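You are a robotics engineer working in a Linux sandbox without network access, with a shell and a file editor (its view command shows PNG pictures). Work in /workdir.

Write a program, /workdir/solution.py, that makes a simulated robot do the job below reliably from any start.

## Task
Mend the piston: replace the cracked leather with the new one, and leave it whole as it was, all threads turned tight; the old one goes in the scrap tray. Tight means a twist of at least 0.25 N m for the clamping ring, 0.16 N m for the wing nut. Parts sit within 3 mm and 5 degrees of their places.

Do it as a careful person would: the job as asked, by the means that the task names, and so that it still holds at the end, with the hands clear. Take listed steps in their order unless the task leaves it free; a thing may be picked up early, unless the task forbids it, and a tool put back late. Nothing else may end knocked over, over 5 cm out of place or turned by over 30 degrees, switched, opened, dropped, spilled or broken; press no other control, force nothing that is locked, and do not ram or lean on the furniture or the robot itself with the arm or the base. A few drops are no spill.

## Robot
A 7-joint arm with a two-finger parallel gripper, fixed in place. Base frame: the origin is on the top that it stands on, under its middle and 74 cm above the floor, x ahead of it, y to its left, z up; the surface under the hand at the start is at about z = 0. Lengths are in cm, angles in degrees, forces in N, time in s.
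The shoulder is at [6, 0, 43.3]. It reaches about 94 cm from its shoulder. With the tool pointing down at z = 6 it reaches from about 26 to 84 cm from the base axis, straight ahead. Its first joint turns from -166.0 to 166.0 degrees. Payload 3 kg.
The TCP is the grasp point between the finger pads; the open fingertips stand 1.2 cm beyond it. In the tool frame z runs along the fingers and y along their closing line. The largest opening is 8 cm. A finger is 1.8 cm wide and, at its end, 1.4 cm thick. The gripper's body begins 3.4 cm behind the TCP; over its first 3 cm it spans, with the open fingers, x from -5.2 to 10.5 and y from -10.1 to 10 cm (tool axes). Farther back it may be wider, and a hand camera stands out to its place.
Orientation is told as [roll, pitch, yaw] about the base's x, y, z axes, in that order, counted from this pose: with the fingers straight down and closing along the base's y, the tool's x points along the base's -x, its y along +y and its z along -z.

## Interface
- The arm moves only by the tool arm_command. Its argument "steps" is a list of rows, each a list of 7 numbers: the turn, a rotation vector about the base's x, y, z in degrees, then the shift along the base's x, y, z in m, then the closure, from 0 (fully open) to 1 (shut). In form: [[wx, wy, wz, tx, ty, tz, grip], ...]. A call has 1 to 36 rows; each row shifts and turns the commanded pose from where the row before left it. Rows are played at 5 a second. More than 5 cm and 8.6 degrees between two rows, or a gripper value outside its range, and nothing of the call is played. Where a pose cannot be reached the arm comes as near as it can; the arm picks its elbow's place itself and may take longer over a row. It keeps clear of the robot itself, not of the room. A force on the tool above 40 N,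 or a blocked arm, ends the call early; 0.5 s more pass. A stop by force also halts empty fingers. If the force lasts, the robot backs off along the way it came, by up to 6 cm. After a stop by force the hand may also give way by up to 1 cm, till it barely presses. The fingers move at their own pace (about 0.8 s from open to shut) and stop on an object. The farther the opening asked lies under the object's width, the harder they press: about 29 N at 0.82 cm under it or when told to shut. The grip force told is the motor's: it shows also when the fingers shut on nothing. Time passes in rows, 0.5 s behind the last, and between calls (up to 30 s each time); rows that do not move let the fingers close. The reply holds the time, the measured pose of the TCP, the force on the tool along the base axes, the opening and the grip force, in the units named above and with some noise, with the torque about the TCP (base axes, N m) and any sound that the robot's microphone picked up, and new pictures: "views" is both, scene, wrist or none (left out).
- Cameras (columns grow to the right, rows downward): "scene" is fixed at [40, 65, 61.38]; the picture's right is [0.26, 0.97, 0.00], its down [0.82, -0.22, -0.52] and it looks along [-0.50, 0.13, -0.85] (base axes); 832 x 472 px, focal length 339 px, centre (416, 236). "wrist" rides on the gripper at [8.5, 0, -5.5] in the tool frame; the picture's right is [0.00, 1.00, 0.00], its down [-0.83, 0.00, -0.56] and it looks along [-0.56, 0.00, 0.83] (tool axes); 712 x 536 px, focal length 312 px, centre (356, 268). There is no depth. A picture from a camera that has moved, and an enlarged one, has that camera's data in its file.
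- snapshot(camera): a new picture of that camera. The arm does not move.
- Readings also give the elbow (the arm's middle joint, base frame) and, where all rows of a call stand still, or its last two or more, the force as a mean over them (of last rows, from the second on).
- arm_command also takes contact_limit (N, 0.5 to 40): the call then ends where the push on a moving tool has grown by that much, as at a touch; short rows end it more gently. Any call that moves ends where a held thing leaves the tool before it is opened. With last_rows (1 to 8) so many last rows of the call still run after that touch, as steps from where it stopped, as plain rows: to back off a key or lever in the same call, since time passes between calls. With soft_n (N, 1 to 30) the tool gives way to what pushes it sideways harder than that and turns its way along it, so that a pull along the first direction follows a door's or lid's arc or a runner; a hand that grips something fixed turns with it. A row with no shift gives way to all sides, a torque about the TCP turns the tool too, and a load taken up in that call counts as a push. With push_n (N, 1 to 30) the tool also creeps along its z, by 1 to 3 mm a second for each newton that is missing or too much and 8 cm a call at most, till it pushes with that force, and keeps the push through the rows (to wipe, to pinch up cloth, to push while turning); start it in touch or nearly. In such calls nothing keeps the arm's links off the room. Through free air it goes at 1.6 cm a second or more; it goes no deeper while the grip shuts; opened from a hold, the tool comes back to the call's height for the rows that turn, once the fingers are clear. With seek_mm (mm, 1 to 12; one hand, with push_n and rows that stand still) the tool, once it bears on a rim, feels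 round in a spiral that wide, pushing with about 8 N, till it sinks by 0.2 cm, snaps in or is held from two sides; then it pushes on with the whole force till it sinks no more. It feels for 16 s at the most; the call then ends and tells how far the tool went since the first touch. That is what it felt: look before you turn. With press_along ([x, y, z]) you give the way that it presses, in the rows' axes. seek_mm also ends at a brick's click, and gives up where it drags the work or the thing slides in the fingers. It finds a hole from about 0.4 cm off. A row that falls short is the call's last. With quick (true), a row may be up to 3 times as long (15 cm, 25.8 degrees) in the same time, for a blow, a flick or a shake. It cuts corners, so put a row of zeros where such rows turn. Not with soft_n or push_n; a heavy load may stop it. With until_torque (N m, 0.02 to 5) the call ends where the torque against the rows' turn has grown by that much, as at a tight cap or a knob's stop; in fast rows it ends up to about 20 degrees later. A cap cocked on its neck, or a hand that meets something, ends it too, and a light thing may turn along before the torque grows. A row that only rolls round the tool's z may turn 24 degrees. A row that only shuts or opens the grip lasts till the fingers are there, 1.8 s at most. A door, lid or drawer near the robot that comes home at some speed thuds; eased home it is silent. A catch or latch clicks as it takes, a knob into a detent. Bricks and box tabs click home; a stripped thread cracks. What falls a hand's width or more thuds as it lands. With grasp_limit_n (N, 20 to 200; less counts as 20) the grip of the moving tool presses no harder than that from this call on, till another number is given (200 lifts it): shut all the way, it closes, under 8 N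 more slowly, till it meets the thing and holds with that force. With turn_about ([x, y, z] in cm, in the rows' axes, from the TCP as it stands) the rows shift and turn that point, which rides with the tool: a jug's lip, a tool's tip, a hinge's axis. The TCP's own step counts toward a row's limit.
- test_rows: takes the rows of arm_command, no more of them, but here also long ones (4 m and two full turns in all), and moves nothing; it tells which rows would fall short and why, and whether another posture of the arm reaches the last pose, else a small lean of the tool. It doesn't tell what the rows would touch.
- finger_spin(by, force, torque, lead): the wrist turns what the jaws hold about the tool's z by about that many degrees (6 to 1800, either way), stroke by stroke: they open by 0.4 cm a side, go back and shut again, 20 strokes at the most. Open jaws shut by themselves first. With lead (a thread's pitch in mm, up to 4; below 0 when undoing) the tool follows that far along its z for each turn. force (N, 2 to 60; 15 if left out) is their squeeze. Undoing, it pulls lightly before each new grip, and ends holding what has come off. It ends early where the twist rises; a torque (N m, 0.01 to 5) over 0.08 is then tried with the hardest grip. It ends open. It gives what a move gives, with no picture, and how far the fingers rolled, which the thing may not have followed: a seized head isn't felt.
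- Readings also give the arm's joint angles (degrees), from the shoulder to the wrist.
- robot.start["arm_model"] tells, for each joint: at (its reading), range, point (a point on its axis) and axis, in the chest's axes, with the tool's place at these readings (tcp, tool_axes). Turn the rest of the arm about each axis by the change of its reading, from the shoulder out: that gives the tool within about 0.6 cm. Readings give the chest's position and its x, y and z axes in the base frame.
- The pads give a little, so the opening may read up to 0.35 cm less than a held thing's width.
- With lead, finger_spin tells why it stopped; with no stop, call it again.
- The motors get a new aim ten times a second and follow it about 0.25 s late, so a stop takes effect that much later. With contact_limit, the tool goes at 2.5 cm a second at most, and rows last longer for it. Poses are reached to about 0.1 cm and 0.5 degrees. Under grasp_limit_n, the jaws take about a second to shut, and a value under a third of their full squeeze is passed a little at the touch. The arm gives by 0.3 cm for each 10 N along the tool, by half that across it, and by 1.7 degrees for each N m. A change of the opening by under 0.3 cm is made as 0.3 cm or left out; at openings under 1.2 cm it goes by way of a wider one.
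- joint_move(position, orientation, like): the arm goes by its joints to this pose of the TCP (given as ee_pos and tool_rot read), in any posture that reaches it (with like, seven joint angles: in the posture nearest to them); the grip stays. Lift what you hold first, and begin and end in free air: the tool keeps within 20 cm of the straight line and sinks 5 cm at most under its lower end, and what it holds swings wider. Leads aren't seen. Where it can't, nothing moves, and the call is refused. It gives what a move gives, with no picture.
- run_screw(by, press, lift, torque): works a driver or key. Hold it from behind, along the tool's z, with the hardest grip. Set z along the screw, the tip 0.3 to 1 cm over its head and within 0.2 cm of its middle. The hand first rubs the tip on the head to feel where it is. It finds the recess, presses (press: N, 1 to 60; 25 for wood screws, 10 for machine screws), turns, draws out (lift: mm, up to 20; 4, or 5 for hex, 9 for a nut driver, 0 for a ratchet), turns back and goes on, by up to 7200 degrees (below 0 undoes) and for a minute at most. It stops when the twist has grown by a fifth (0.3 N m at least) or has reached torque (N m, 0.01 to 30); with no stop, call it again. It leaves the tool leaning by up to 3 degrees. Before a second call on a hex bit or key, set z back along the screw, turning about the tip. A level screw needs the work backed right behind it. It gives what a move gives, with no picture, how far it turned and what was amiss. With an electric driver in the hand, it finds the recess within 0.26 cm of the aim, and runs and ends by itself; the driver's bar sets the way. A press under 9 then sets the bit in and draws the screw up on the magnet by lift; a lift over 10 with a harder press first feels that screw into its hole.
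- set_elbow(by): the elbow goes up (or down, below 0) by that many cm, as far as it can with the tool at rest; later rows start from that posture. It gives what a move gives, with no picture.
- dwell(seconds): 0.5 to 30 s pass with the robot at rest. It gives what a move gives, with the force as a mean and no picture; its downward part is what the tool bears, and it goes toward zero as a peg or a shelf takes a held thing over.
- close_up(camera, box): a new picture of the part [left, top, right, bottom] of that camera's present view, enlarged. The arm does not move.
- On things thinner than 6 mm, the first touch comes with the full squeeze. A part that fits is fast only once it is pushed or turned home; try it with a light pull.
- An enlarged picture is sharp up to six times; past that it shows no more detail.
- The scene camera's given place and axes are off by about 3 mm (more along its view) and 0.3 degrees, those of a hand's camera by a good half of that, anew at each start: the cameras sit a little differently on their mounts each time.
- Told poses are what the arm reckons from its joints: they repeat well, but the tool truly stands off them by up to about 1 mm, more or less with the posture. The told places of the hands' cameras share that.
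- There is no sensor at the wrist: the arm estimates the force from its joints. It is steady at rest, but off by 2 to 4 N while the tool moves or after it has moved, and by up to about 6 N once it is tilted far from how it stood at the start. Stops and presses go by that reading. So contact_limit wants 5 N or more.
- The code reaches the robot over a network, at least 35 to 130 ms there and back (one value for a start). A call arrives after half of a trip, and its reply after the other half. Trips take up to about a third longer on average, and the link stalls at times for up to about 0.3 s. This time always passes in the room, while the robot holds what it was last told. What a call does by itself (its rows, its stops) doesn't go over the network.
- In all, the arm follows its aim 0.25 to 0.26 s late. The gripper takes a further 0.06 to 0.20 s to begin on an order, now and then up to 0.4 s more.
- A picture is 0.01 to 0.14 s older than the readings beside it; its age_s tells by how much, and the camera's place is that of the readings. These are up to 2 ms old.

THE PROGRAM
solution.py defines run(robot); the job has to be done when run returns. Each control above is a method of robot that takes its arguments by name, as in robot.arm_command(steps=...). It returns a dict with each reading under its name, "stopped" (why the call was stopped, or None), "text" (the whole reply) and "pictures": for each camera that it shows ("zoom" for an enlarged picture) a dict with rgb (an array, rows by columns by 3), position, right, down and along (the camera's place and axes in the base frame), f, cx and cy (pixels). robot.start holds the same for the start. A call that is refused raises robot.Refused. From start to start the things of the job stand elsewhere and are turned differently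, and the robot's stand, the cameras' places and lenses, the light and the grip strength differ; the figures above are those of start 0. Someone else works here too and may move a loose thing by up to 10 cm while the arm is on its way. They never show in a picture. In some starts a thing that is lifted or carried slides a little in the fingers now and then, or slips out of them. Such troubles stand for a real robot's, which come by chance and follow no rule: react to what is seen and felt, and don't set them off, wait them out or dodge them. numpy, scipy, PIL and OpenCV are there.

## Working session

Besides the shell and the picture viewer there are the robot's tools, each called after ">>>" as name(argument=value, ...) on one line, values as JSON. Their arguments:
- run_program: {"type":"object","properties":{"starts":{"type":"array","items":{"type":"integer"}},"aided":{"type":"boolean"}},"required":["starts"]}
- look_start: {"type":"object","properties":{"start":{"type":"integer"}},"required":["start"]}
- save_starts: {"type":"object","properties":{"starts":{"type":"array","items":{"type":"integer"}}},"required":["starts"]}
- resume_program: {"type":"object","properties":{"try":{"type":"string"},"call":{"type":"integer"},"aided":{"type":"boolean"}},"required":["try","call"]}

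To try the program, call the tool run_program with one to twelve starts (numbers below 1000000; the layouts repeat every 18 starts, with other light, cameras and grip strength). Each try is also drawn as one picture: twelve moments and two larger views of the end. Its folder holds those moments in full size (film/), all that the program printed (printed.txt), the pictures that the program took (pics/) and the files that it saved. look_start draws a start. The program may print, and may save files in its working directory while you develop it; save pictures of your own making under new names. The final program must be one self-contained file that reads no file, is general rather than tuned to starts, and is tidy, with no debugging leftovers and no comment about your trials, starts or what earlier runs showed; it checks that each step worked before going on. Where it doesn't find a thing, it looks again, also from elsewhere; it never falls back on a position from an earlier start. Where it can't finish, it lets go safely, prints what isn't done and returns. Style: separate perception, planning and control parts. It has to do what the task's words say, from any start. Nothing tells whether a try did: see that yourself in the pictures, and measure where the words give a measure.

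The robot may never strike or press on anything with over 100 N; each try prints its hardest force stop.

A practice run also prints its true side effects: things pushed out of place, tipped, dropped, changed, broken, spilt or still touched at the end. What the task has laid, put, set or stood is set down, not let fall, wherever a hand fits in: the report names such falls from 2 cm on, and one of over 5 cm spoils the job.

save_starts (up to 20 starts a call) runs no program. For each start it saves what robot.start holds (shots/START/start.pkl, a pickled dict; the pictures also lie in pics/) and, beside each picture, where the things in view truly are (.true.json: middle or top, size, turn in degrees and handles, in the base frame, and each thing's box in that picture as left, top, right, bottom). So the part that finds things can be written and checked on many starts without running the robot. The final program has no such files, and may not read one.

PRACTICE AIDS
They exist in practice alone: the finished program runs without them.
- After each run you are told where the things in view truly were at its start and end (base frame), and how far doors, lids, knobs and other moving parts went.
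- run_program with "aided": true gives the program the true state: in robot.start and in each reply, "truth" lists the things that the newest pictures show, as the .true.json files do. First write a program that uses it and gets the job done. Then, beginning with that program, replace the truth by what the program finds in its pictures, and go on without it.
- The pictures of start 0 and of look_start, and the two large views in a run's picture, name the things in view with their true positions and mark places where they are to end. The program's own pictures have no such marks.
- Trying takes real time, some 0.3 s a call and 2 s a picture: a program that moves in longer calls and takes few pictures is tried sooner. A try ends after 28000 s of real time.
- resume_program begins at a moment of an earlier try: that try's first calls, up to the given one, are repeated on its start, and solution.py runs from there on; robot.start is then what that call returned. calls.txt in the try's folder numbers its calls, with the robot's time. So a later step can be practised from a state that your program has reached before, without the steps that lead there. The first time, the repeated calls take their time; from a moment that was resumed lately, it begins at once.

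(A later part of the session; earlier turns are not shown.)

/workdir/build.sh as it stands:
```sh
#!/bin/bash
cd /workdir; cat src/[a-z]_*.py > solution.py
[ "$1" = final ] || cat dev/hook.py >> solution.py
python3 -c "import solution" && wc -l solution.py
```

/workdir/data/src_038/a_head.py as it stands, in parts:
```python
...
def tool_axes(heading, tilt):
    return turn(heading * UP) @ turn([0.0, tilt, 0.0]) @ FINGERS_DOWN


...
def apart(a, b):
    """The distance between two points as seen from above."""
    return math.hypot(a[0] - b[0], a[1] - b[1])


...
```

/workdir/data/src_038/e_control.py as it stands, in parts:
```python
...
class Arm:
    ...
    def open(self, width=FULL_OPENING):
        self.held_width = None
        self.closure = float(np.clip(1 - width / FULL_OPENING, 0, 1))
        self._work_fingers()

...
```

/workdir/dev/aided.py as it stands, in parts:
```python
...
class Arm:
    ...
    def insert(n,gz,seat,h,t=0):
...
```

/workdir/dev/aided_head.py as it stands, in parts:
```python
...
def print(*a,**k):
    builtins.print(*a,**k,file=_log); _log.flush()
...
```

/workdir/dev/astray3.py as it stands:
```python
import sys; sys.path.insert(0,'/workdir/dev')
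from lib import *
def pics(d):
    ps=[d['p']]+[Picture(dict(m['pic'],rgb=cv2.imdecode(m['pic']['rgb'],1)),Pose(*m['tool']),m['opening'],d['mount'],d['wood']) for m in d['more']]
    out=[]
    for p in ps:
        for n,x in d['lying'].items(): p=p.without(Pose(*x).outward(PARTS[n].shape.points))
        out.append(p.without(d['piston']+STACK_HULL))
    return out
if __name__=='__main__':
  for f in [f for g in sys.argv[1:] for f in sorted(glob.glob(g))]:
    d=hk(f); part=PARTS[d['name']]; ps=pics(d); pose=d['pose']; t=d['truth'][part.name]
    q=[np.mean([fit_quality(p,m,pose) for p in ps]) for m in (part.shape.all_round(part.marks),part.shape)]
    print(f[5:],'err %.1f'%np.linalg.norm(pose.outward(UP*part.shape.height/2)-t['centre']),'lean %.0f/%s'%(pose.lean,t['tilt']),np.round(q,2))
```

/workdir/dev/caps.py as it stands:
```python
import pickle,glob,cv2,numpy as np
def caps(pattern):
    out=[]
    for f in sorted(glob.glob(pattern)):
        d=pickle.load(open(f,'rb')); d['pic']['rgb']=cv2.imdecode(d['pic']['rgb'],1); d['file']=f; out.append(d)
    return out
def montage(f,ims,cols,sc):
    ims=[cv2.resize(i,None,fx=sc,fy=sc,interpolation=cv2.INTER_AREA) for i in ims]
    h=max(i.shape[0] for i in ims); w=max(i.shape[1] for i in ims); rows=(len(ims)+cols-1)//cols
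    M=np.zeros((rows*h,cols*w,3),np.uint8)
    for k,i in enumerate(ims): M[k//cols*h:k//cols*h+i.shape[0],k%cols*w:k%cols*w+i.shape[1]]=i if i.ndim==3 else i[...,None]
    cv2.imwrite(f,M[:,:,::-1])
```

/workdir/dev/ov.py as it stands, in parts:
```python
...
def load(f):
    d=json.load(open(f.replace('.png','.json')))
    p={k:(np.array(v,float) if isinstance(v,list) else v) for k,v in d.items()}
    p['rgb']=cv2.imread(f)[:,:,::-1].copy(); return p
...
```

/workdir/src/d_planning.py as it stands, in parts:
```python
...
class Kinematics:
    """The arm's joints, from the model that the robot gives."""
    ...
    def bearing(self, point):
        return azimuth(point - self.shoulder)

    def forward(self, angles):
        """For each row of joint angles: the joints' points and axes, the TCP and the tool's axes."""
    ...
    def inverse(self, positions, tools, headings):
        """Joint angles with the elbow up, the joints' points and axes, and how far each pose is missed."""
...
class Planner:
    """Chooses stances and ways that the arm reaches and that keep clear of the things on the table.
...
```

```bash
cd /workdir; cat dev/ctx.sh; grep -B22 -A6 "arm was blocked" runs/039_start67/log.txt | cut -c1-240 | head -60
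```

```text
#!/bin/bash
# ctx.sh run pattern before after
grep -E -m${5:-1} -B$3 -A$4 "$2" runs/$1/log.txt | sed -E 's/the force on the tool/F/; s/ t [0-9.]+ / /; s/, /,/g; s/J \[[^]]*\] //; s/move_freely/mf/; s/; the comm.*//; s/changed by as.*/chg/' | cut -c1-215
345 move_freely<travel<_travel t 637.4 [66.43, 26.6, 38.04] [0.3, 20.3, 24.0] F [-1.1, 1.0, -1.1] Mz 0.05 w 7.97 J [-4, 45, 44, 68, -26, 98, 13]   
346 move_freely<travel<_travel t 638.4 [66.41, 26.61, 38.04] [-0.1, 19.8, 23.9] F [-0.5, 0.5, -1.6] Mz -0.05 w 7.97 J [-4, 45, 44, 69, -26, 97, 13]   
348 move_freely<travel<_travel t 641.4 [56.87, 0.5, 37.98] [0.0, 19.7, 0.7] F [0.2, 1.2, -1.0] Mz 0.02 w 7.97 J [-40, 11, 43, 114, -6, 79, 5]   
349 move_freely<travel<_travel t 642.4 [56.88, 0.53, 37.98] [0.0, 20.3, 0.8] F [0.5, 1.0, -1.0] Mz 0.01 w 7.97 J [-40, 11, 43, 113, -7, 79, 5]   
351 move_freely<travel<_travel t 646.5 [57.19, 18.81, 38.0] [-0.2, -0.1, 114.3] F [0.0, 1.2, -0.4] Mz -0.08 w 7.97 J [-39, 5, 60, 123, -6, 54, -90]   
352 move_freely<travel<_travel t 648.9 [57.22, 18.89, 16.45] [0.1, 0.2, 114.1] F [-0.4, 1.4, 0.0] Mz 0.15 w 7.97 J [-19, 34, 37, 125, -38, 33, -68]   
354 move_freely<travel<_travel t 652.5 [58.51, 23.25, 16.47] [-0.1, 0.1, -145.5] F [-0.9, 1.0, 0.0] Mz -0.04 w 7.97 J [-28, 46, 52, 117, -55, 44, -156]   
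355 move_freely<travel<_travel t 653.5 [58.5, 23.25, 16.48] [-0.1, 0.2, -145.7] F [-0.6, 1.0, 0.0] Mz -0.03 w 7.97 J [-28, 46, 52, 117, -54, 44, -156]   
  SEE locate_astray new leather q 0.66 at [56.22, 21.31, 1.66] yaw 0 lean 180.0 err [-0.08, 0.11, -0.09] true tilt 180 yaw -40.0 pic 356 4.9s
357 move_freely<travel<_travel t 661.1 [58.51, 23.27, 38.0] [0.3, -0.2, -145.7] F [-0.8, 1.5, -1.5] Mz -0.06 w 7.97 J [-47, 29, 79, 115, -33, 63, -168]   
358 move_freely<travel<_travel t 666.7 [47.0, 17.97, 37.98] [-0.2, 20.0, 23.4] F [-0.1, 1.1, -0.1] Mz -0.14 w 7.97 J [-91, 5, 116, 126, -4, 76, 4]   
359 move_freely<travel<_travel t 667.7 [47.01, 17.98, 37.98] [-0.2, 20.0, 23.7] F [-0.3, 1.3, -0.1] Mz -0.13 w 7.97 J [-91, 4, 116, 126, -4, 76, 3]   
  ELBOW [-0.3, 20.2, 23.4] | contact_force: [-0.5, -0.1, -1.8] | moment: [-0.12, 0.12, -0.1] | gripper_width: 7.97 | grasp_force: 0.1 | joint angles: [10.5, -1.8, 13.2, 126.0, 0.2, 76.0, 0.1] | elbow: [12.61, 3.1, 75.12] | chest position: [
360 unwind<ease_elbow<recover t 671.8 [46.97, 17.97, 37.92] [-0.3, 20.2, 23.4] F [-0.5, -0.1, -1.8] Mz -0.1 w 7.97 J [10, -2, 13, 126, 0, 76, 0]   
361 open<grip_as_it_lies<set_right t 673.0 [46.99, 18.0, 38.01] [-0.3, 20.2, 23.4] F [-0.5, 0.6, -1.1] Mz -0.07 w 7.19 J [10, -2, 13, 126, 0, 76, 0]   
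362 move_freely<travel<_travel t 678.0 [56.03, 21.25, 38.01] [-0.4, -24.2, 178.6] F [-0.8, 1.2, -0.8] Mz -0.09 w 7.19 J [12, 16, 8, 103, 7, 84, -160]   
363 move_freely<travel<_travel t 681.0 [56.09, 21.36, 5.5] [0.2, -24.3, 178.3] F [-0.8, 1.4, 0.4] Mz 0.06 w 7.19 J [14, 49, 7, 104, 4, 50, -162]   
364 lower<reach_down<grip_as_it_lies t 684.7 [56.01, 21.38, 1.97] [0.3, -23.8, 177.7] F [-0.2, 1.4, 0.7] Mz 0.14 w 7.19 J [15, 53, 6, 102, 5, 47, -162]   
365 lower<reach_down<grip_as_it_lies t 686.9 [56.06, 21.37, 1.55] [0.2, -23.8, 177.7] F [-0.1, 0.9, 0.1] Mz 0.05 w 7.19 J [15, 54, 6, 101, 4, 47, -162]   
366 grip<close_on<grip_as_it_lies t 688.4 [56.03, 21.32, 1.54] [-0.1, -23.7, 177.9] F [-0.3, 1.4, -0.4] Mz -0.07 w 5.71 J [14, 54, 6, 102, 4, 47, -162] held [0.5, -0.09, 0.48] z0.9 y-40.0 t180  
367 rise<set_right<recover t 690.8 [56.07, 21.32, 5.53] [-0.1, -23.7, 177.9] F [-0.5, 1.8, -2.2] Mz 0.06 w 5.71 J [14, 48, 7, 105, 4, 49, -162] held [0.46, 0.01, 0.48] z4.9 y-40.0 t180  
368 move_freely<travel<_travel t 692.4 [55.97, 21.34, 10.95] [0.0, -23.8, 177.9] F [-0.2, 1.0, -0.7] Mz -0.07 w 5.71 J [14, 41, 7, 108, 5, 54, -162] held [0.47, -0.07, 0.5] z10.3 y-40.0 t180  
369 move_freely<travel<_travel t 696.6 [60.88, -0.14, 11.13] [-0.2, 61.4, 88.5] F [-0.6, 1.9, -0.5] Mz 0.29 w 5.71 J [73, 79, -58, 111, 10, 48, -69] held [0.47, 0.06, 0.5] z11.3 y-175.0 t95  in row 19: the arm was blocked; the commanded pos
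  !!SETBACK the arm was held up: stopped in row 19: the arm was blocked; the commanded pose is now the measured one [60.8, -0.8, 11.3] yaw -175.0 tilt 95
370 lower<put_down_here<free_hand t 698.0 [61.07, 0.0, 10.83] [-0.8, 61.2, 88.0] F [0.1, 0.9, 0.0] Mz 0.29 w 5.71 J [72, 79, -58, 110, 10, 48, -68] held [0.49, 0.05, 0.53] z11.0 y-175.0 t95  in row 4: the arm was blocked; the commanded pose
371 lower<put_down_here<free_hand t 699.8 [61.33, 0.11, 10.56] [-1.0, 60.9, 87.9] F [0.5, 0.7, -0.8] Mz 0.16 w 5.71 J [72, 79, -57, 110, 10, 48, -68] held [0.47, 0.01, 0.55] z10.7 y-175.0 t95  in row 7: the arm was blocked (forearm on somet
372 lower<put_down_here<free_hand t 701.7 [61.69, 0.31, 10.39] [-1.4, 61.2, 87.9] F [0.2, 0.9, -2.3] Mz 0.19 w 5.71 J [71, 79, -57, 109, 10, 48, -68] held [0.44, -0.02, 0.57] z10.5 y-175.0 t95  in row 7: the arm was blocked; the commanded p
373 lower<put_down_here<free_hand t 703.6 [61.97, 0.49, 10.07] [-0.8, 61.2, 88.6] F [-0.2, 2.7, -0.4] Mz 0.39 w 5.71 J [71, 80, -57, 108, 9, 48, -68] held [0.45, 0.06, 0.54] z10.2 y-175.0 t95  in row 7: the arm was blocked (forearm on somet
374 lower<put_down_here<free_hand t 705.8 [62.17, 0.64, 9.66] [-0.3, 60.7, 89.0] F [-0.3, 0.8, -1.2] Mz 0.27 w 5.71 J [70, 80, -56, 107, 9, 48, -68] held [0.48, -0.04, 0.58] z9.8 y-174.0 t96  in row 8: the arm was blocked (forearm on someth
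375 lower<put_down_here<free_hand t 707.4 [62.39, 0.76, 9.51] [-0.9, 60.7, 88.6] F [-0.3, 1.4, -0.3] Mz 0.22 w 5.71 J [70, 80, -56, 106, 9, 48, -67] held [0.4, -0.02, 0.53] z9.6 y-174.0 t96  in row 6: the arm was blocked (forearm on somethi
376 lower<put_down_here<free_hand t 711.6 [62.68, 1.11, 7.46] [-0.8, 60.2, 88.8] F [0.9, 1.8, 0.2] Mz 0.05 w 5.71 J [68, 81, -55, 104, 9, 48, -66] held [0.47, -0.03, 0.55] z7.6 y-173.0 t96  in row 18: the arm was blocked (forearm on somethi
377 lower<put_down_here<free_hand t 718.2 [63.12, 1.62, 3.68] [-0.9, 59.6, 89.1] F [0.0, 1.9, 0.0] Mz 0.16 w 5.71 J [66, 84, -52, 99, 9, 48, -64] held [0.47, 0.02, 0.56] z3.8 y-172.0 t97  in row 30: the arm was blocked (forearm on something
378 lower<put_down_here<free_hand t 720.0 [63.13, 1.63, 3.02] [0.0, 59.5, 89.9] F [1.0, 2.0, -0.6] Mz 0.15 w 5.71 J [65, 85, -52, 98, 9, 48, -64] held [0.44, 0.03, 0.59] z3.1 y-172.0 t97  
379 lower<put_down_here<free_hand t 722.1 [63.15, 1.66, 2.82] [0.0, 59.5, 89.9] F [-0.4, 1.3, 0.8] Mz 0.29 w 5.71 J [65, 85, -51, 98, 9, 48, -63] held [0.4, 0.05, 0.53] z2.9 y-172.0 t97  in row 7: the force on the tool changed by as much as
380 lower<put_down_here<free_hand t 723.7 [63.15, 1.66, 2.82] [0.0, 59.5, 89.9] F [-0.6, 1.6, 0.5] Mz 0.29 w 5.71 J [65, 85, -51, 98, 9, 48, -63] held [0.45, 0.05, 0.61] z2.9 y-172.0 t97  in row 5: the force on the tool changed by as much a
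  !!MOVED new leather [63.1  0.9  2.9] -> [63.1  2.6  2.7] tilt 64
381 open<release<put_down_here t 724.7 [63.13, 1.61, 2.82] [0.0, 59.4, 89.9] F [0.1, 2.1, 0.6] Mz 0.2 w 6.93 J [65, 85, -51, 98, 9, 48, -63]   
  !!MOVED new leather [63.1  2.6  2.7] -> [63.4  3.4  0.9] tilt 0
```

```bash
cd /workdir; cat dev/gaps.py; python3 dev/gaps.py 'runs/039*'; grep "^37[12] " runs/039_start67/log.txt | cut -c150-400; ls runs/039_start67/film | head -20
```

```text
import sys,re; sys.path.insert(0,'/workdir/dev')
from lib import *
start=pickle.load(open(sorted(glob.glob('shots/*/start.pkl'))[0],'rb')); K=Kinematics(start)
for d in [d for g in sys.argv[1:] for d in sorted(glob.glob(g))]:
    J=[];tag=[]
    for l in open(d+'/log.txt'):
        m=re.match(r'(\d+) (\S+) t \S+ (\[.*?\]) (\[.*?\]).* J (\[.*?\])',l)
        if m: J.append(eval(m[5])); tag.append(m[1])
    T=pickle.load(open(sorted(glob.glob(d+'/cap_*'))[-1],'rb'))['truth']
    J=np.array(J,float); P,A,tcp,R=K.forward(J)
    fa=P[:,4:5]+Planner.FOREARM[:,:2]@np.stack([P[:,3]-P[:,4],A[:,5]],1); ha=tcp[:,None]+Planner.HAND[:,:3]@R.swapaxes(1,2)
    B=np.hstack([fa,ha]); r=np.r_[Planner.FOREARM[:,2],Planner.HAND[:,3]]; out=d[5:]
    lf=T['leaflet']; sx,sy,sz=lf['size']
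    pts=np.array([(x,s*sy/2*(1-h),h*sz) for x in np.linspace(-sx/2,sx/2,30) for h in np.linspace(0,1,14) for s in (-1,1)]); sets={'leaflet':Pose.upright(at_height(lf['centre'],0),lf['yaw']).outward(pts)}
    if 'pump barrel' in T: c=T['pump barrel']; sets['barrel']=at_height(c['centre'],0)+np.concatenate([Shape.circle(4,z,12)[0] for z in range(0,23,2)])
    c=pickle.load(open(sorted(glob.glob(d+'/cap_*'))[-1],'rb'))['piston']; sets['piston']=c+np.concatenate([Shape.circle(q,z,12)[0] for q,z in ((2.9,6),(2.9,8),(2.8,9.7),(0.6,13.4))])
    from scipy.spatial import cKDTree
    for n,S in sets.items():
        g=cKDTree(S).query(B)[0]-r
        if n=='piston': g=g[:,[8,9,10,len(r)-4]]
        i,b=np.unravel_index(g.argmin(),g.shape); out+=f' | {n} {g.min():.1f} call {tag[i]} ball {b}'
    print(out)
039_start12 | leaflet 0.5 call 602 ball 6 | barrel 11.3 call 285 ball 31 | piston 1.1 call 297 ball 1
039_start15 | leaflet 6.0 call 446 ball 31 | barrel 14.1 call 430 ball 17 | piston 3.1 call 345 ball 1
039_start4 | leaflet 10.7 call 463 ball 8 | barrel 10.5 call 379 ball 28 | piston 4.3 call 146 ball 3
039_start67 | leaflet 8.0 call 181 ball 28 | barrel 10.4 call 306 ball 11 | piston -2.1 call 379 ball 0
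039_start75 | leaflet 4.4 call 306 ball 31 | barrel 6.6 call 485 ball 11 | piston 1.8 call 309 ball 3
039_start76 | leaflet 7.6 call 304 ball 10 | barrel 5.1 call 305 ball 31 | piston 4.2 call 290 ball 0
039_start77 | leaflet 2.4 call 189 ball 31 | barrel 16.2 call 249 ball 11 | piston 4.3 call 255 ball 1
039_start78 | leaflet 6.6 call 669 ball 9 | barrel 4.6 call 647 ball 31 | piston 2.4 call 661 ball 3
 held [0.47, 0.01, 0.55] z10.7 y-175.0 t95  in row 7: the arm was blocked (forearm on something outside); 
 held [0.44, -0.02, 0.57] z10.5 y-175.0 t95  in row 7: the arm was blocked; the commanded pose is now the m
00_0s.png
01_50s.png
02_88s.png
03_144s.png
04_235s.png
05_369s.png
06_512s.png
07_704s.png
08_872s.png
09_1075s.png
10_1255s.png
11_1506s.png
```

View /workdir/runs/039_start67/film.png

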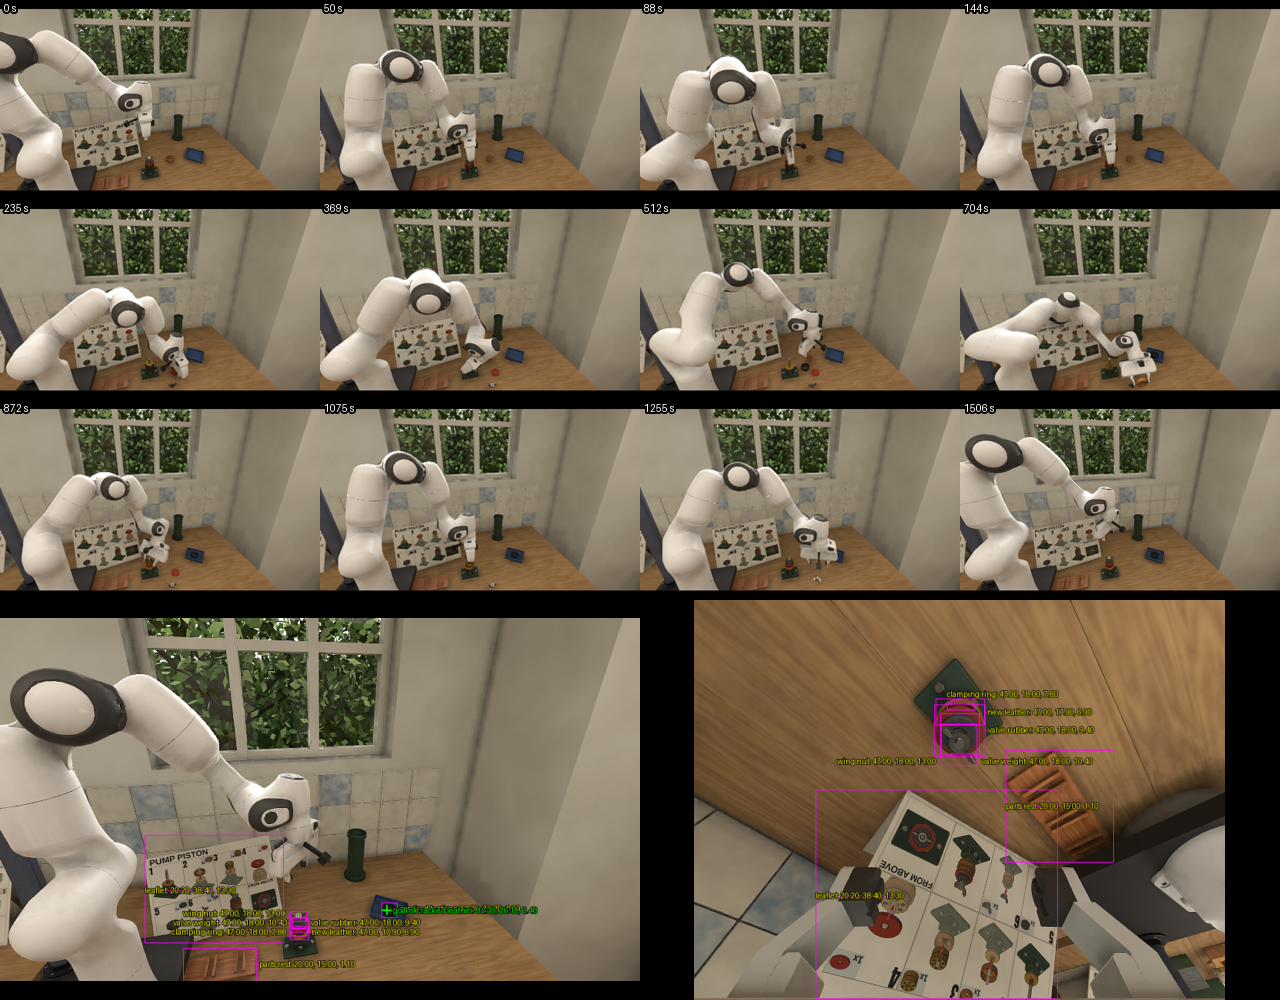

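```bash
cd /workdir; cat > dev/swing.py <<'EOF'
import sys,re; sys.path.insert(0,'/workdir/dev')
from lib import *
start=pickle.load(open(sorted(glob.glob('shots/*/start.pkl'))[0],'rb')); K=Kinematics(start)
rows=[]
for d in sorted(glob.glob('runs/03[0-9]_*')):
    try: L=open(d+'/log.txt').readlines()
    except: continue
    for l in L:
        m=re.match(r'(\d+) (\S+) t \S+ (\[.*?\]) (\[.*?\]).* J (\[.*?\])',l)
        if m and m[2].startswith('lower') and abs(eval(m[4])[1])>42 or m and m[2].startswith('open<set_right') and abs(eval(m[4])[1])>35:
            rows.append((d[5:],m[1],eval(m[3]),eval(m[4]),eval(m[5])))
last=None
for d,c,p,r,J in rows:
    if last and last[0]==d and int(c)-last[1]<4: last=(d,int(c)); continue
    last=(d,int(c))
    p=np.array(p); b=K.bearing(p); h=r[2]+360*round((b-J[6]-r[2])/360); R=tool_axes(h,r[1])
    a,P,A,m=K.inverse(p[None],R[None],[h]); P2,A2,_,_=K.forward(np.array([J],float))
    f=lambda P,A:(P[:,4:5]+Planner.FOREARM[:,:2]@np.stack([P[:,3]-P[:,4],A[:,5]],1))[0]
    print(d,c,'rel',round(h-b),'tilt',round(r[1]),'reach',round(apart(p,K.shoulder)),'real',J[2:6],'model',a[0,2:6].round().astype(int).tolist(),'ball shift',np.linalg.norm(f(P,A)-f(P2,A2),axis=1).round()[[0,3,7,8,9]], 'dz',(f(P2,A2)-f(P,A))[[0,3,7,8,9],2].round())
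EOF
./build.sh final; python3 dev/swing.py | cut -c1-220 | tail -60
```

```text
1707 solution.py
034_start15 427 rel 41 tilt 45 reach 54 real [-39, 88, 18, 72] model [0, 88, -24, 73] ball shift [ 4.  8. 14.  5.  7.] dz [-1. -3. -4. -3. -4.]
034_start15 467 rel 41 tilt 45 reach 54 real [-35, 88, 12, 70] model [0, 87, -24, 73] ball shift [ 3.  7. 12.  4.  6.] dz [-1. -2. -3. -2. -3.]
034_start15 489 rel 41 tilt 45 reach 54 real [-40, 89, 18, 71] model [0, 88, -24, 73] ball shift [ 4.  9. 15.  5.  7.] dz [-1. -3. -5. -3. -4.]
034_start15 523 rel 41 tilt 44 reach 54 real [-43, 88, 22, 72] model [0, 88, -24, 73] ball shift [ 4.  9. 16.  6.  8.] dz [-1. -3. -5. -3. -4.]
034_start15 544 rel 41 tilt 44 reach 54 real [-46, 88, 26, 73] model [0, 89, -24, 73] ball shift [ 4. 10. 17.  6.  8.] dz [-1. -4. -6. -4. -5.]
034_start15 611 rel -95 tilt 85 reach 40 real [-28, 117, 84, 110] model [0, 119, 67, 87] ball shift [ 1.  6. 13.  1.  3.] dz [ 0. -1. -3. -1. -1.]
034_start15 633 rel -94 tilt 85 reach 40 real [-28, 117, 84, 110] model [0, 118, 66, 87] ball shift [ 1.  6. 13.  1.  3.] dz [ 0. -1. -3. -1. -1.]
034_start15 700 rel -91 tilt 85 reach 40 real [-23, 117, 81, 105] model [0, 117, 64, 88] ball shift [ 0.  5. 11.  1.  2.] dz [-0. -1. -2. -1. -1.]
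034_start15 721 rel -94 tilt 60 reach 40 real [-20, 127, 83, 76] model [0, 128, 72, 62] ball shift [1. 4. 9. 1. 2.] dz [ 0. -0. -1. -0. -0.]
034_start15 908 rel 71 tilt 45 reach 65 real [-12, 69, -28, 69] model [0, 69, -40, 72] ball shift [1. 2. 3. 1. 2.] dz [ 0.  0. -0. -0. -0.]
034_start15 929 rel 56 tilt 45 reach 65 real [-23, 52, -8, 82] model [0, 52, -31, 85] ball shift [1. 2. 4. 2. 2.] dz [-1. -1. -1. -1. -1.]
034_start15 950 rel 71 tilt 45 reach 65 real [-31, 69, -6, 65] model [0, 67, -41, 72] ball shift [3. 5. 8. 3. 4.] dz [-1. -2. -2. -2. -3.]
034_start15 1017 rel 71 tilt 45 reach 65 real [-37, 70, 1, 65] model [0, 68, -41, 72] ball shift [ 3.  6. 10.  4.  5.] dz [-1. -2. -3. -2. -3.]
034_start15 1057 rel 71 tilt 45 reach 65 real [-35, 69, -2, 64] model [0, 66, -40, 72] ball shift [2. 5. 9. 3. 4.] dz [-1. -1. -2. -2. -2.]
034_start4 141 rel -19 tilt 85 reach 39 real [-10, 81, 19, 114] model [0, 81, 13, 112] ball shift [1. 2. 3. 1. 2.] dz [ 0.  0. -0. -1. -1.]
034_start4 209 rel -19 tilt 85 reach 39 real [-17, 80, 24, 117] model [0, 81, 13, 113] ball shift [1. 3. 6. 2. 3.] dz [-0. -0. -1. -1. -2.]
034_start4 321 rel -76 tilt 85 reach 55 real [3, 77, 58, 99] model [0, 74, 58, 102] ball shift [1. 1. 1. 1. 1.] dz [0. 1. 1. 0. 1.]
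034_start4 343 rel -79 tilt 85 reach 55 real [-2, 77, 62, 101] model [0, 77, 60, 101] ball shift [0. 0. 1. 0. 0.] dz [0. 0. 0. 0. 0.]
034_start4 410 rel -94 tilt 60 reach 52 real [39, 112, 28, 41] model [0, 108, 69, 65] ball shift [ 3.  9. 17.  4.  5.] dz [-1. -3. -5.  1.  1.]
034_start4 555 rel -4 tilt 45 reach 39 real [-8, 116, 10, 62] model [0, 116, 3, 62] ball shift [1. 2. 4. 2. 2.] dz [-0. -0. -0. -1. -1.]
034_start4 577 rel -19 tilt 45 reach 39 real [-6, 116, 17, 62] model [0, 117, 12, 61] ball shift [1. 1. 2. 1. 1.] dz [-0. -0. -0. -1. -1.]
034_start6 139 rel -94 tilt 45 reach 39 real [-18, 133, 86, 58] model [0, 133, 78, 46] ball shift [0. 3. 7. 0. 2.] dz [-0. -0. -1. -0. -1.]
034_start8 134 rel -20 tilt 85 reach 39 real [23, 81, -3, 111] model [0, 81, 13, 113] ball shift [1. 4. 8. 2. 3.] dz [-1. -1. -2.  1.  1.]
035_start4 622 rel 26 tilt 62 reach 51 real [22, 66, -36, 106] model [0, 67, -17, 100] ball shift [1. 3. 5. 1. 2.] dz [-0. -1. -1.  1.  1.]
035_start4 648 rel 25 tilt 62 reach 51 real [-24, 68, 4, 98] model [0, 68, -16, 100] ball shift [2. 4. 6. 3. 3.] dz [-1. -1. -1. -2. -3.]
035_start4 670 rel 26 tilt 62 reach 51 real [-22, 68, 2, 99] model [0, 67, -17, 101] ball shift [2. 3. 6. 2. 3.] dz [-0. -0. -1. -1. -2.]
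035_start4 692 rel 26 tilt 62 reach 51 real [-29, 68, 8, 99] model [0, 67, -17, 100] ball shift [3. 5. 8. 4. 5.] dz [-1. -2. -2. -3. -3.]
035_start4 714 rel 26 tilt 62 reach 51 real [-33, 68, 13, 100] model [0, 68, -17, 100] ball shift [2. 5. 9. 3. 4.] dz [-1. -1. -2. -3. -3.]
035_start4 762 rel 26 tilt 62 reach 51 real [-31, 68, 11, 99] model [0, 67, -17, 100] ball shift [3. 5. 8. 3. 4.] dz [-1. -1. -2. -2. -3.]
035_start4 784 rel 26 tilt 62 reach 51 real [-35, 68, 14, 100] model [0, 68, -17, 100] ball shift [ 3.  6. 10.  4.  5.] dz [-1. -2. -3. -3. -4.]
035_start4 806 rel 26 tilt 62 reach 51 real [-36, 67, 15, 100] model [0, 67, -17, 100] ball shift [3. 6. 9. 4. 5.] dz [-0. -1. -3. -2. -3.]
035_start4 828 rel 26 tilt 62 reach 51 real [-35, 68, 14, 100] model [0, 68, -17, 100] ball shift [2. 5. 9. 3. 5.] dz [-1. -2. -3. -3. -4.]
035_start4 850 rel 27 tilt 62 reach 51 real [-36, 68, 15, 100] model [0, 68, -17, 100] ball shift [2. 5. 9. 3. 5.] dz [-1. -2. -3. -3. -3.]
035_start6 616 rel 86 tilt 55 reach 55 real [-36, 102, -19, 47] model [0, 98, -60, 65] ball shift [ 3.  8. 15.  4.  7.] dz [-2. -3. -4. -4. -4.]
035_start8 144 rel -49 tilt 55 reach 51 real [127, 84, 77, 109] model [0, 88, 31, 80] ball shift [ 3.  8. 17.  3.  6.] dz [ 1. -3. -8. -1. -3.]
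035_start9 148 rel -50 tilt 85 reach 39 real [7, 95, 27, 100] model [0, 95, 33, 102] ball shift [1. 1. 3. 1. 1.] dz [-1. -0. -0. -0.  0.]
035_start9 412 rel -79 tilt 45 reach 34 real [33, 142, 22, 25] model [0, 137, 64, 46] ball shift [ 4.  9. 17.  6.  7.] dz [-1. -2. -3.  2.  2.]
036_start1 587 rel 100 tilt 85 reach 39 real [-42, 128, -21, 49] model [0, 122, -71, 86] ball shift [ 5. 14. 27.  6. 10.] dz [ -1.  -5. -10.  -5.  -7.]
036_start15 140 rel 101 tilt 55 reach 46 real [11, 122, -85, 64] model [0, 122, -80, 56] ball shift [0. 2. 4. 0. 1.] dz [-0. -0. -0.  0. -0.]
036_start3 144 rel 70 tilt 61 reach 53 real [-52, 96, 15, 65] model [0, 93, -47, 78] ball shift [ 5. 12. 22.  7. 10.] dz [ -3.  -6. -10.  -6.  -8.]
036_start3 377 rel 86 tilt 43 reach 44 real [0, 125, -65, 46] model [0, 125, -65, 46] ball shift [0. 0. 0. 0. 0.] dz [-0. -0. -0. -0. -0.]
036_start4 603 rel 78 tilt 83 reach 52 real [9, 84, -59, 106] model [0, 91, -57, 97] ball shift [3. 3. 4. 3. 3.] dz [ 1. -0. -2.  1.  0.]
036_start4 654 rel 71 tilt 55 reach 47 real [8, 108, -54, 70] model [0, 108, -49, 66] ball shift [1. 1. 3. 1. 1.] dz [-0. -0. -0.  0.  0.]
036_start7 149 rel 118 tilt 85 reach 41 real [10, 128, -93, 93] model [0, 129, -89, 85] ball shift [1. 3. 5. 0. 1.] dz [-0. -0. -1. -0. -0.]
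039_start12 604 rel 105 tilt 85 reach 39 real [-45, 129, -4, 46] model [0, 124, -76, 85] ball shift [ 6. 17. 33.  8. 14.] dz [ -3.  -8. -15.  -8. -11.]
039_start15 280 rel 101 tilt 62 reach 40 real [-43, 135, -28, 28] model [0, 130, -79, 63] ball shift [ 4. 12. 24.  5. 10.] dz [-1. -4. -8. -4. -6.]
039_start15 302 rel -64 tilt 55 reach 65 real [-26, 45, 65, 99] model [0, 47, 40, 91] ball shift [1. 1. 3. 1. 1.] dz [ 1.  0. -1.  0. -0.]
039_start15 324 rel 101 tilt 62 reach 40 real [-45, 137, -10, 24] model [0, 130, -78, 63] ball shift [ 6. 15. 29.  8. 13.] dz [ -2.  -6. -11.  -7.  -9.]
039_start15 345 rel 71 tilt 45 reach 63 real [-52, 76, 23, 63] model [0, 75, -42, 69] ball shift [ 5. 10. 17.  7.  9.] dz [-2. -5. -7. -4. -5.]
039_start15 444 rel 116 tilt 85 reach 39 real [-13, 130, -79, 74] model [0, 130, -86, 85] ball shift [0. 3. 6. 0. 1.] dz [-0. -0. -1. -0. -0.]
039_start15 683 rel 101 tilt 62 reach 46 real [-28, 123, -58, 44] model [0, 121, -78, 64] ball shift [ 1.  5. 12.  1.  3.] dz [-0. -1. -2. -1. -1.]
039_start4 146 rel 57 tilt 62 reach 54 real [17, 75, -51, 97] model [0, 77, -37, 89] ball shift [1. 2. 5. 1. 2.] dz [-0. -0. -1.  1.  1.]
039_start67 370 rel 88 tilt 61 reach 55 real [-58, 110, 10, 48] model [0, 105, -61, 72] ball shift [ 6. 15. 27.  8. 12.] dz [ -4.  -8. -13.  -7. -10.]
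039_start67 650 rel 56 tilt 62 reach 58 real [-35, 63, -3, 88] model [0, 61, -37, 95] ball shift [2. 5. 8. 3. 4.] dz [-2. -2. -2. -3. -3.]
039_start67 671 rel 56 tilt 58 reach 58 real [-42, 68, 6, 83] model [0, 66, -36, 89] ball shift [ 3.  6. 11.  4.  5.] dz [-1. -2. -4. -3. -4.]
039_start77 318 rel 116 tilt 84 reach 35 real [22, 135, -96, 105] model [0, 135, -83, 83] ball shift [ 1.  6. 12.  1.  3.] dz [ 0. -1. -2.  0. -0.]
039_start77 603 rel 101 tilt 62 reach 40 real [-46, 136, 6, 24] model [0, 129, -79, 63] ball shift [ 7. 17. 32. 10. 15.] dz [ -3.  -8. -14.  -9. -11.]
039_start78 327 rel -4 tilt 36 reach 45 real [12, 111, -11, 55] model [0, 111, 3, 55] ball shift [2. 3. 5. 2. 3.] dz [ 0. -0. -0.  1.  1.]
039_start78 646 rel 41 tilt 62 reach 56 real [4, 58, -30, 103] model [0, 58, -27, 101] ball shift [1. 1. 1. 0. 1.] dz [-1. -0. -0. -0. -0.]
039_start78 668 rel 41 tilt 62 reach 56 real [-19, 59, -10, 98] model [0, 58, -27, 101] ball shift [1. 2. 4. 1. 2.] dz [-0. -0. -1. -1. -1.]
```

```bash
cd /workdir; awk '/pic 603/,/pic 640/' runs/039_start76/log.txt | cut -c1-200 | sed -E 's/ t [0-9.]+ / /; s/J \[[^]]*\] //' | head -12; echo ...; for p in 640 679 716; do grep -A14 "pic $p" runs/039_start76/log.txt | sed -E 's/ t [0-9.]+ / /; s/J \[[^]]*\] //; s/move_freely/mf/' | cut -c1-200 | grep -v "^[0-9]* mf<travel"; echo; done; ls runs/039_start76/cap_*astray*
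```

```text
  SEE locate_astray wing nut q 0.35 at [55.71, 8.93, 3.13] yaw 121 lean 113.0 err [0.67, 6.18, 1.76] true tilt 122 yaw -161.0 pic 603 9.8s
604 open<grip_as_it_lies<set_right [56.0, 11.08, 16.51] [0.1, -0.1, -89.7] F [2.2, 0.6, 1.0] Mz 0.03 w 3.51   
605 move_freely<travel<_travel [56.07, 11.05, 17.99] [0.1, -0.1, -89.8] F [1.5, 0.8, -0.8] Mz -0.04 w 3.51   
606 move_freely<travel<_travel [56.04, 1.92, 17.96] [-0.4, -24.2, 98.1] F [1.4, 2.1, 0.5] Mz 0.09 w 3.51   
607 move_freely<travel<_travel [56.0, 1.95, 7.2] [0.3, -23.7, 97.7] F [1.7, 0.9, 0.3] Mz 0.0 w 3.51   
608 lower<reach_down<grip_as_it_lies [56.03, 1.97, 3.8] [0.2, -23.6, 97.7] F [1.4, 0.3, 2.5] Mz 0.01 w 3.51   
609 lower<reach_down<grip_as_it_lies [56.08, 1.97, 3.26] [0.2, -23.6, 97.7] F [1.5, 2.1, 1.1] Mz 0.06 w 3.51   
610 grip<close_on<grip_as_it_lies [56.08, 1.97, 3.25] [0.2, -23.6, 97.7] F [0.7, 2.3, 0.5] Mz 0.09 w 0.0 held [1.86, -0.19, 1.75] z0.9 y150.0 t122  
  !!SETBACK the fingers did not get hold of the wing nut [56.4, 1.0, 0.9] yaw 150.0 tilt 122
611 open<free_hand<_attempt [56.09, 1.97, 3.25] [0.2, -23.7, 97.7] F [0.7, 2.3, 0.5] Mz 0.08 w 1.01   
612 rise<rise_clear<free_hand [56.02, 1.99, 7.03] [0.2, -23.6, 97.7] F [2.0, 1.4, -1.0] Mz -0.11 w 1.01   
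STEP fit wing nut
...
  SEE locate_astray wing nut q 0.67 at [55.99, 0.14, 1.45] yaw 150 lean 122.0 err [0.11, 0.02, -0.08] true tilt 122 yaw 150.0 pic 640 9.8s
  ELBOW ool_rot: [0.1, 19.8, 9.9] | contact_force: [2.1, 2.0, 1.2] | moment: [-0.06, 0.12, 0.14] | gripper_width: 7.98 | grasp_force: 0.1 | joint angles: [7.7, 1.2, 2.2, 122.1, 0.1, 76.4, 0.0] | elbow
644 unwind<ease_elbow<recover [52.14, 8.08, 38.05] [0.1, 19.8, 9.9] F [2.1, 2.0, 1.2] Mz 0.14 w 7.98   
645 open<grip_as_it_lies<set_right [52.14, 8.07, 38.05] [0.1, 19.8, 9.9] F [2.2, 2.0, 1.2] Mz 0.13 w 6.3   
648 lower<reach_down<grip_as_it_lies [56.83, 1.72, 2.05] [0.0, 19.9, -108.7] F [0.4, 0.9, 2.3] Mz -0.05 w 6.3   
649 lower<reach_down<grip_as_it_lies [56.84, 1.7, 2.02] [0.0, 19.9, -108.7] F [0.3, 0.4, 2.1] Mz -0.02 w 6.3   in row 3: the force on the tool changed by as much as was aske
650 lower<reach_down<grip_as_it_lies [56.84, 1.69, 2.01] [-0.1, 19.9, -108.7] F [0.4, 0.2, 2.2] Mz 0.0 w 6.3   in row 5: the force on the tool changed by as much as was aske
  !!SETBACK the hand met something on its way to the wing nut [56.4, 1.0, 0.9] yaw 150.0 tilt 122
651 open<free_hand<_attempt [56.86, 1.67, 2.05] [-0.1, 19.9, -108.7] F [2.4, 0.0, 2.6] Mz -0.03 w 7.27   
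652 rise<rise_clear<free_hand [56.84, 1.8, 7.01] [-0.1, 20.0, -108.7] F [0.5, 0.2, 1.2] Mz -0.04 w 7.29   

  SEE locate_astray wing nut q 0.73 at [56.02, 0.14, 1.52] yaw 150 lean 122.0 err [0.13, 0.02, -0.02] true tilt 122 yaw 150.0 pic 679 9.6s
680 open<grip_as_it_lies<set_right [59.09, 1.65, 16.46] [-0.3, -0.1, -167.8] F [1.8, 0.2, 0.3] Mz -0.01 w 6.19   
685 lower<reach_down<grip_as_it_lies [56.81, 1.64, 1.97] [0.0, 19.8, -108.5] F [1.2, 0.9, 2.4] Mz -0.01 w 6.19   in row 16: the force on the tool changed by as much as was ask
686 lower<reach_down<grip_as_it_lies [56.78, 1.67, 1.97] [-0.1, 19.9, -108.5] F [0.4, 1.4, 2.8] Mz -0.01 w 6.19   in row 6: the force on the tool changed by as much as was aske
687 grip<close_on<grip_as_it_lies [56.78, 1.67, 2.01] [-0.1, 19.9, -109.1] F [1.4, 1.4, 2.5] Mz 0.03 w 1.39 held [-1.68, 0.5, 0.57] z0.9 y94.0 t114  
  !!SETBACK the fingers did not get hold of the wing nut [56.8, 0.2, 0.9] yaw 94.0 tilt 114
688 open<free_hand<_attempt [56.79, 1.66, 1.9] [-0.1, 19.9, -109.1] F [1.6, 1.2, 2.1] Mz 0.0 w 2.39   
689 rise<rise_clear<free_hand [56.83, 1.69, 7.02] [-0.1, 19.9, -109.0] F [-0.6, 1.7, 0.7] Mz -0.09 w 2.39   
STEP fit wing nut

  SEE locate_astray wing nut q 0.63 at [56.02, 0.12, 1.53] yaw 94 lean 122.0 err [0.13, 0.09, -0.01] true tilt 122 yaw 94.0 pic 716 9.7s
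717 open<grip_as_it_lies<set_right [60.04, -0.45, 16.47] [-0.1, 0.0, -179.5] F [1.0, 0.2, -0.8] Mz 0.19 w 6.26   
720 lower<reach_down<grip_as_it_lies [57.4, 0.19, 2.5] [-0.2, -24.0, -174.8] F [2.9, 1.5, 1.5] Mz 0.13 w 6.26   in row 15: the force on the tool changed by as much as was ask
721 lower<reach_down<grip_as_it_lies [57.3, 0.19, 2.5] [-0.1, -24.0, -174.8] F [3.5, 1.6, 0.8] Mz 0.14 w 6.26   in row 4: the force on the tool changed by as much as was aske
  !!SETBACK the hand met something on its way to the wing nut [56.9, 0.1, 0.9] yaw 94.0 tilt 122
722 open<free_hand<<module> [57.3, 0.2, 2.5] [-0.1, -24.0, -174.8] F [4.0, 2.0, 0.0] Mz 0.12 w 7.25   
723 rise<rise_clear<free_hand [57.31, 0.16, 7.04] [-0.1, -24.0, -174.8] F [2.8, 1.2, -1.1] Mz 0.18 w 7.25   

runs/039_start76/cap_273_locate_astray_cracked.pkl
runs/039_start76/cap_478_locate_astray_rubber.pkl
runs/039_start76/cap_500_locate_astray_rubber.pkl
runs/039_start76/cap_587_locate_astray_nut.pkl
runs/039_start76/cap_595_locate_astray_nut.pkl
runs/039_start76/cap_603_locate_astray_nut.pkl
runs/039_start76/cap_640_locate_astray_nut.pkl
runs/039_start76/cap_679_locate_astray_nut.pkl
runs/039_start76/cap_716_locate_astray_nut.pkl
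```

```bash
cd /workdir; cat dev/show.py; python3 dev/show.py 'runs/039_start76/cap_*astray_nut*'
```

```text
import sys; sys.path.insert(0,'/workdir/dev')
from lib import *
fs=[f for g in sys.argv[1:] for f in sorted(glob.glob(g))]
ims=[]
for f in fs:
    d=hk(f); im=d['p'].rgb.copy() if d['name']=='scrap tray' else draw(d['p'],d['shape'],d['pose'])
    ims.append(lab(im,f.split('/')[-2][:3]+' '+f.split('/')[-1][4:-4]+f" q{d['q']:.2f}"))
sheet(ims,'/workdir/pics/show.png',cols=min(len(ims),3 if len(ims)<10 else 4),w=712 if len(ims)<3 else 520 if len(ims)<10 else 420)
```

View /workdir/pics/show.png

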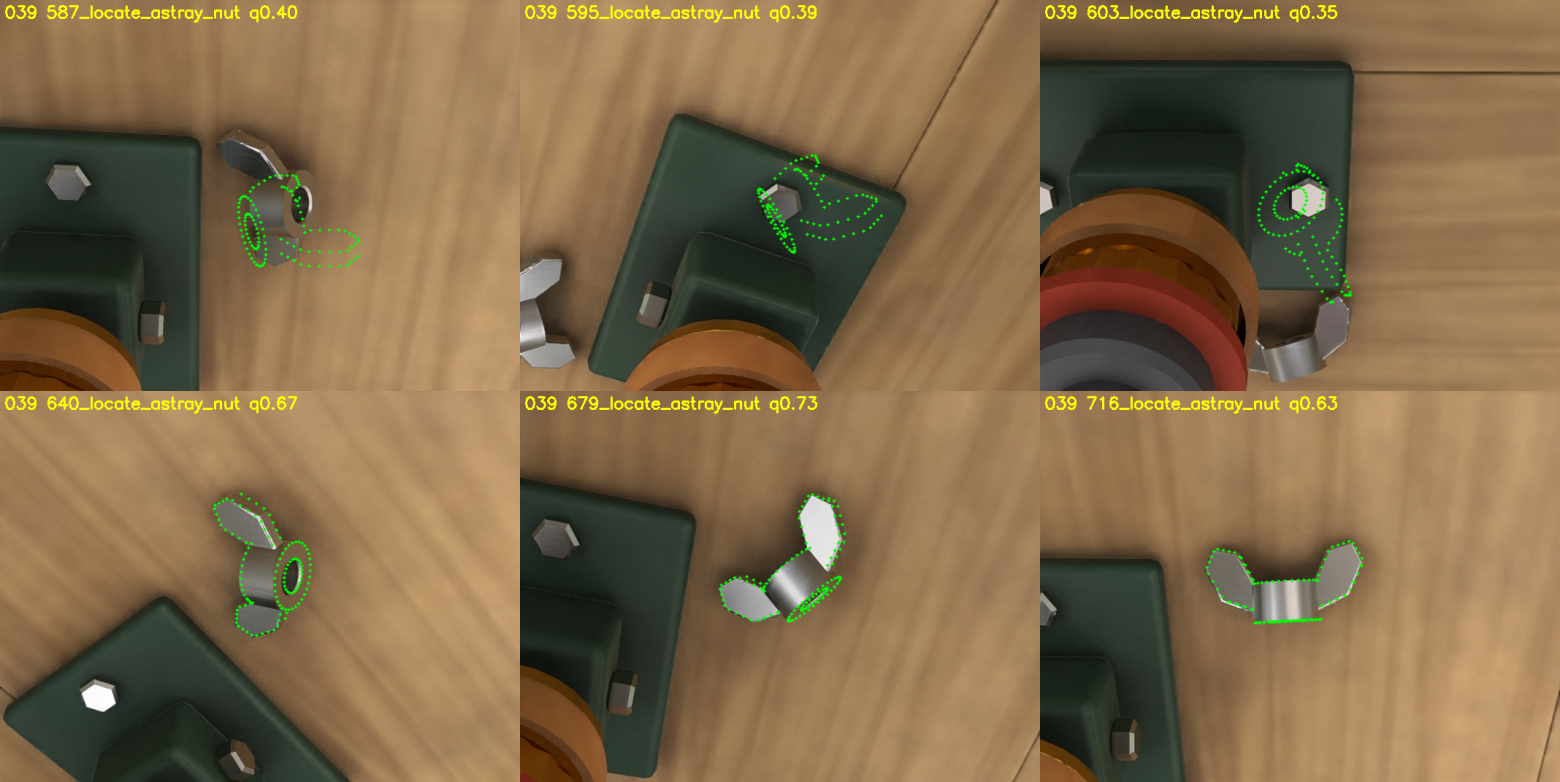

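```bash
cd /workdir; cat dev/lib.py | head -60; cat dev/astray4.py
```

```text
import sys,glob; sys.path.insert(0,'/workdir/dev')
from caps import *
for _f in sorted(glob.glob('/workdir/src/[a-z]_*.py')): exec(compile(open(_f).read(),_f,'exec'))
np.set_printoptions(precision=3,suppress=True,linewidth=200)
def mk(d,mount=np.zeros(6),wood=None):
    r=d['reading']; tool=Pose(np.array(r['ee_pos'],float),Rotation.from_euler('xyz',r['tool_rot'],degrees=True).as_matrix()@FINGERS_DOWN)
    p=Picture(d['pic'],tool,r['gripper_width'],mount,wood); p.rgb=d['pic']['rgb']; return p
def draw(p,shape,pose,im=None):
    im=p.rgb.copy() if im is None else im
    pts,n=outline(p,shape,pose); px=p.project(pose.outward(pts)); sh=p.shows(px)
    for (u,v),s in zip(px,sh): cv2.circle(im,(int(round(u*8)),int(round(v*8))),12,(0,255,0) if s else (255,0,255),-1,cv2.LINE_AA,3)
    return im
import pickle
PARTS={p.name:p for p in (NUT,WEIGHT,RUBBER,RING,OLD_LEATHER,NEW_LEATHER)}
def hk(f):
    d=pickle.load(open(f,'rb')); d['pic']['rgb']=cv2.imdecode(d['pic']['rgb'],1)
    p=Picture(d['pic'],Pose(*d['tool']),d['opening'],d['mount'],d['wood']); p.rgb=d['pic']['rgb']; d['p']=p; d['f']=f
    d['pose']=Pose(*d['found'][:2]); d['q']=d['found'][2]
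    d['shape']=PARTS[d['name']].shape if d['name'] in PARTS else STACK
    return d
def sheet(ims,out,cols=3,w=520):
    ims=[cv2.resize(i,(w,int(w*536/712)),interpolation=cv2.INTER_AREA) for i in ims]
    while len(ims)%cols: ims.append(np.zeros_like(ims[0]))
    cv2.imwrite(out,np.vstack([np.hstack(ims[i:i+cols]) for i in range(0,len(ims),cols)])[:,:,::-1])
def lab(im,t):
    cv2.putText(im,t,(6,24),cv2.FONT_HERSHEY_SIMPLEX,0.75,(255,255,0),2); return im
import sys; sys.path.insert(0,'/workdir/dev')
from astray3 import *
from multiprocessing import Pool
cv2.setNumThreads(1)
def one(f):
    d=hk(f); part=PARTS[d['name']]; ps=pics(d); t=d['truth'][part.name]; around=[a for a in d['args'] if isinstance(a,np.ndarray)][0]
    pose,q=locate_astray(ps,part.shape.all_round(part.marks),around,part.rests)
    return f[5:].replace('_locate_astray','').replace('start','').replace('/cap',''),part.name,apart(around,t['centre']),np.linalg.norm(pose.outward(UP*part.shape.height/2)-t['centre']),pose.lean,t['tilt'],q,d['q']
if __name__=='__main__':
    fs=[f for g in sys.argv[1:] for f in sorted(glob.glob(g))]
    with Pool(2) as p: R=p.map(one,fs,1)
    for n in PARTS:
        ok=[];false=[]
        for f,name,off,err,lean,tilt,q,q0 in R:
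            if name!=n: continue
            dl=abs(lean-tilt) if n!='valve rubber' else min(abs(lean-tilt),abs(180-lean-tilt))
            if off>4.5: false.append(q)
            elif err<0.4 and dl<6: ok.append(q)
            else: print('BAD',f,'off %.1f err %.1f lean %.0f/%s q %.2f (%.2f)'%(off,err,lean,tilt,q,q0))
        print(n,len(ok),'ok',np.round(sorted(ok)[:6],2),len(false),'false',np.round(sorted(false)[::-1][:8],2))
```

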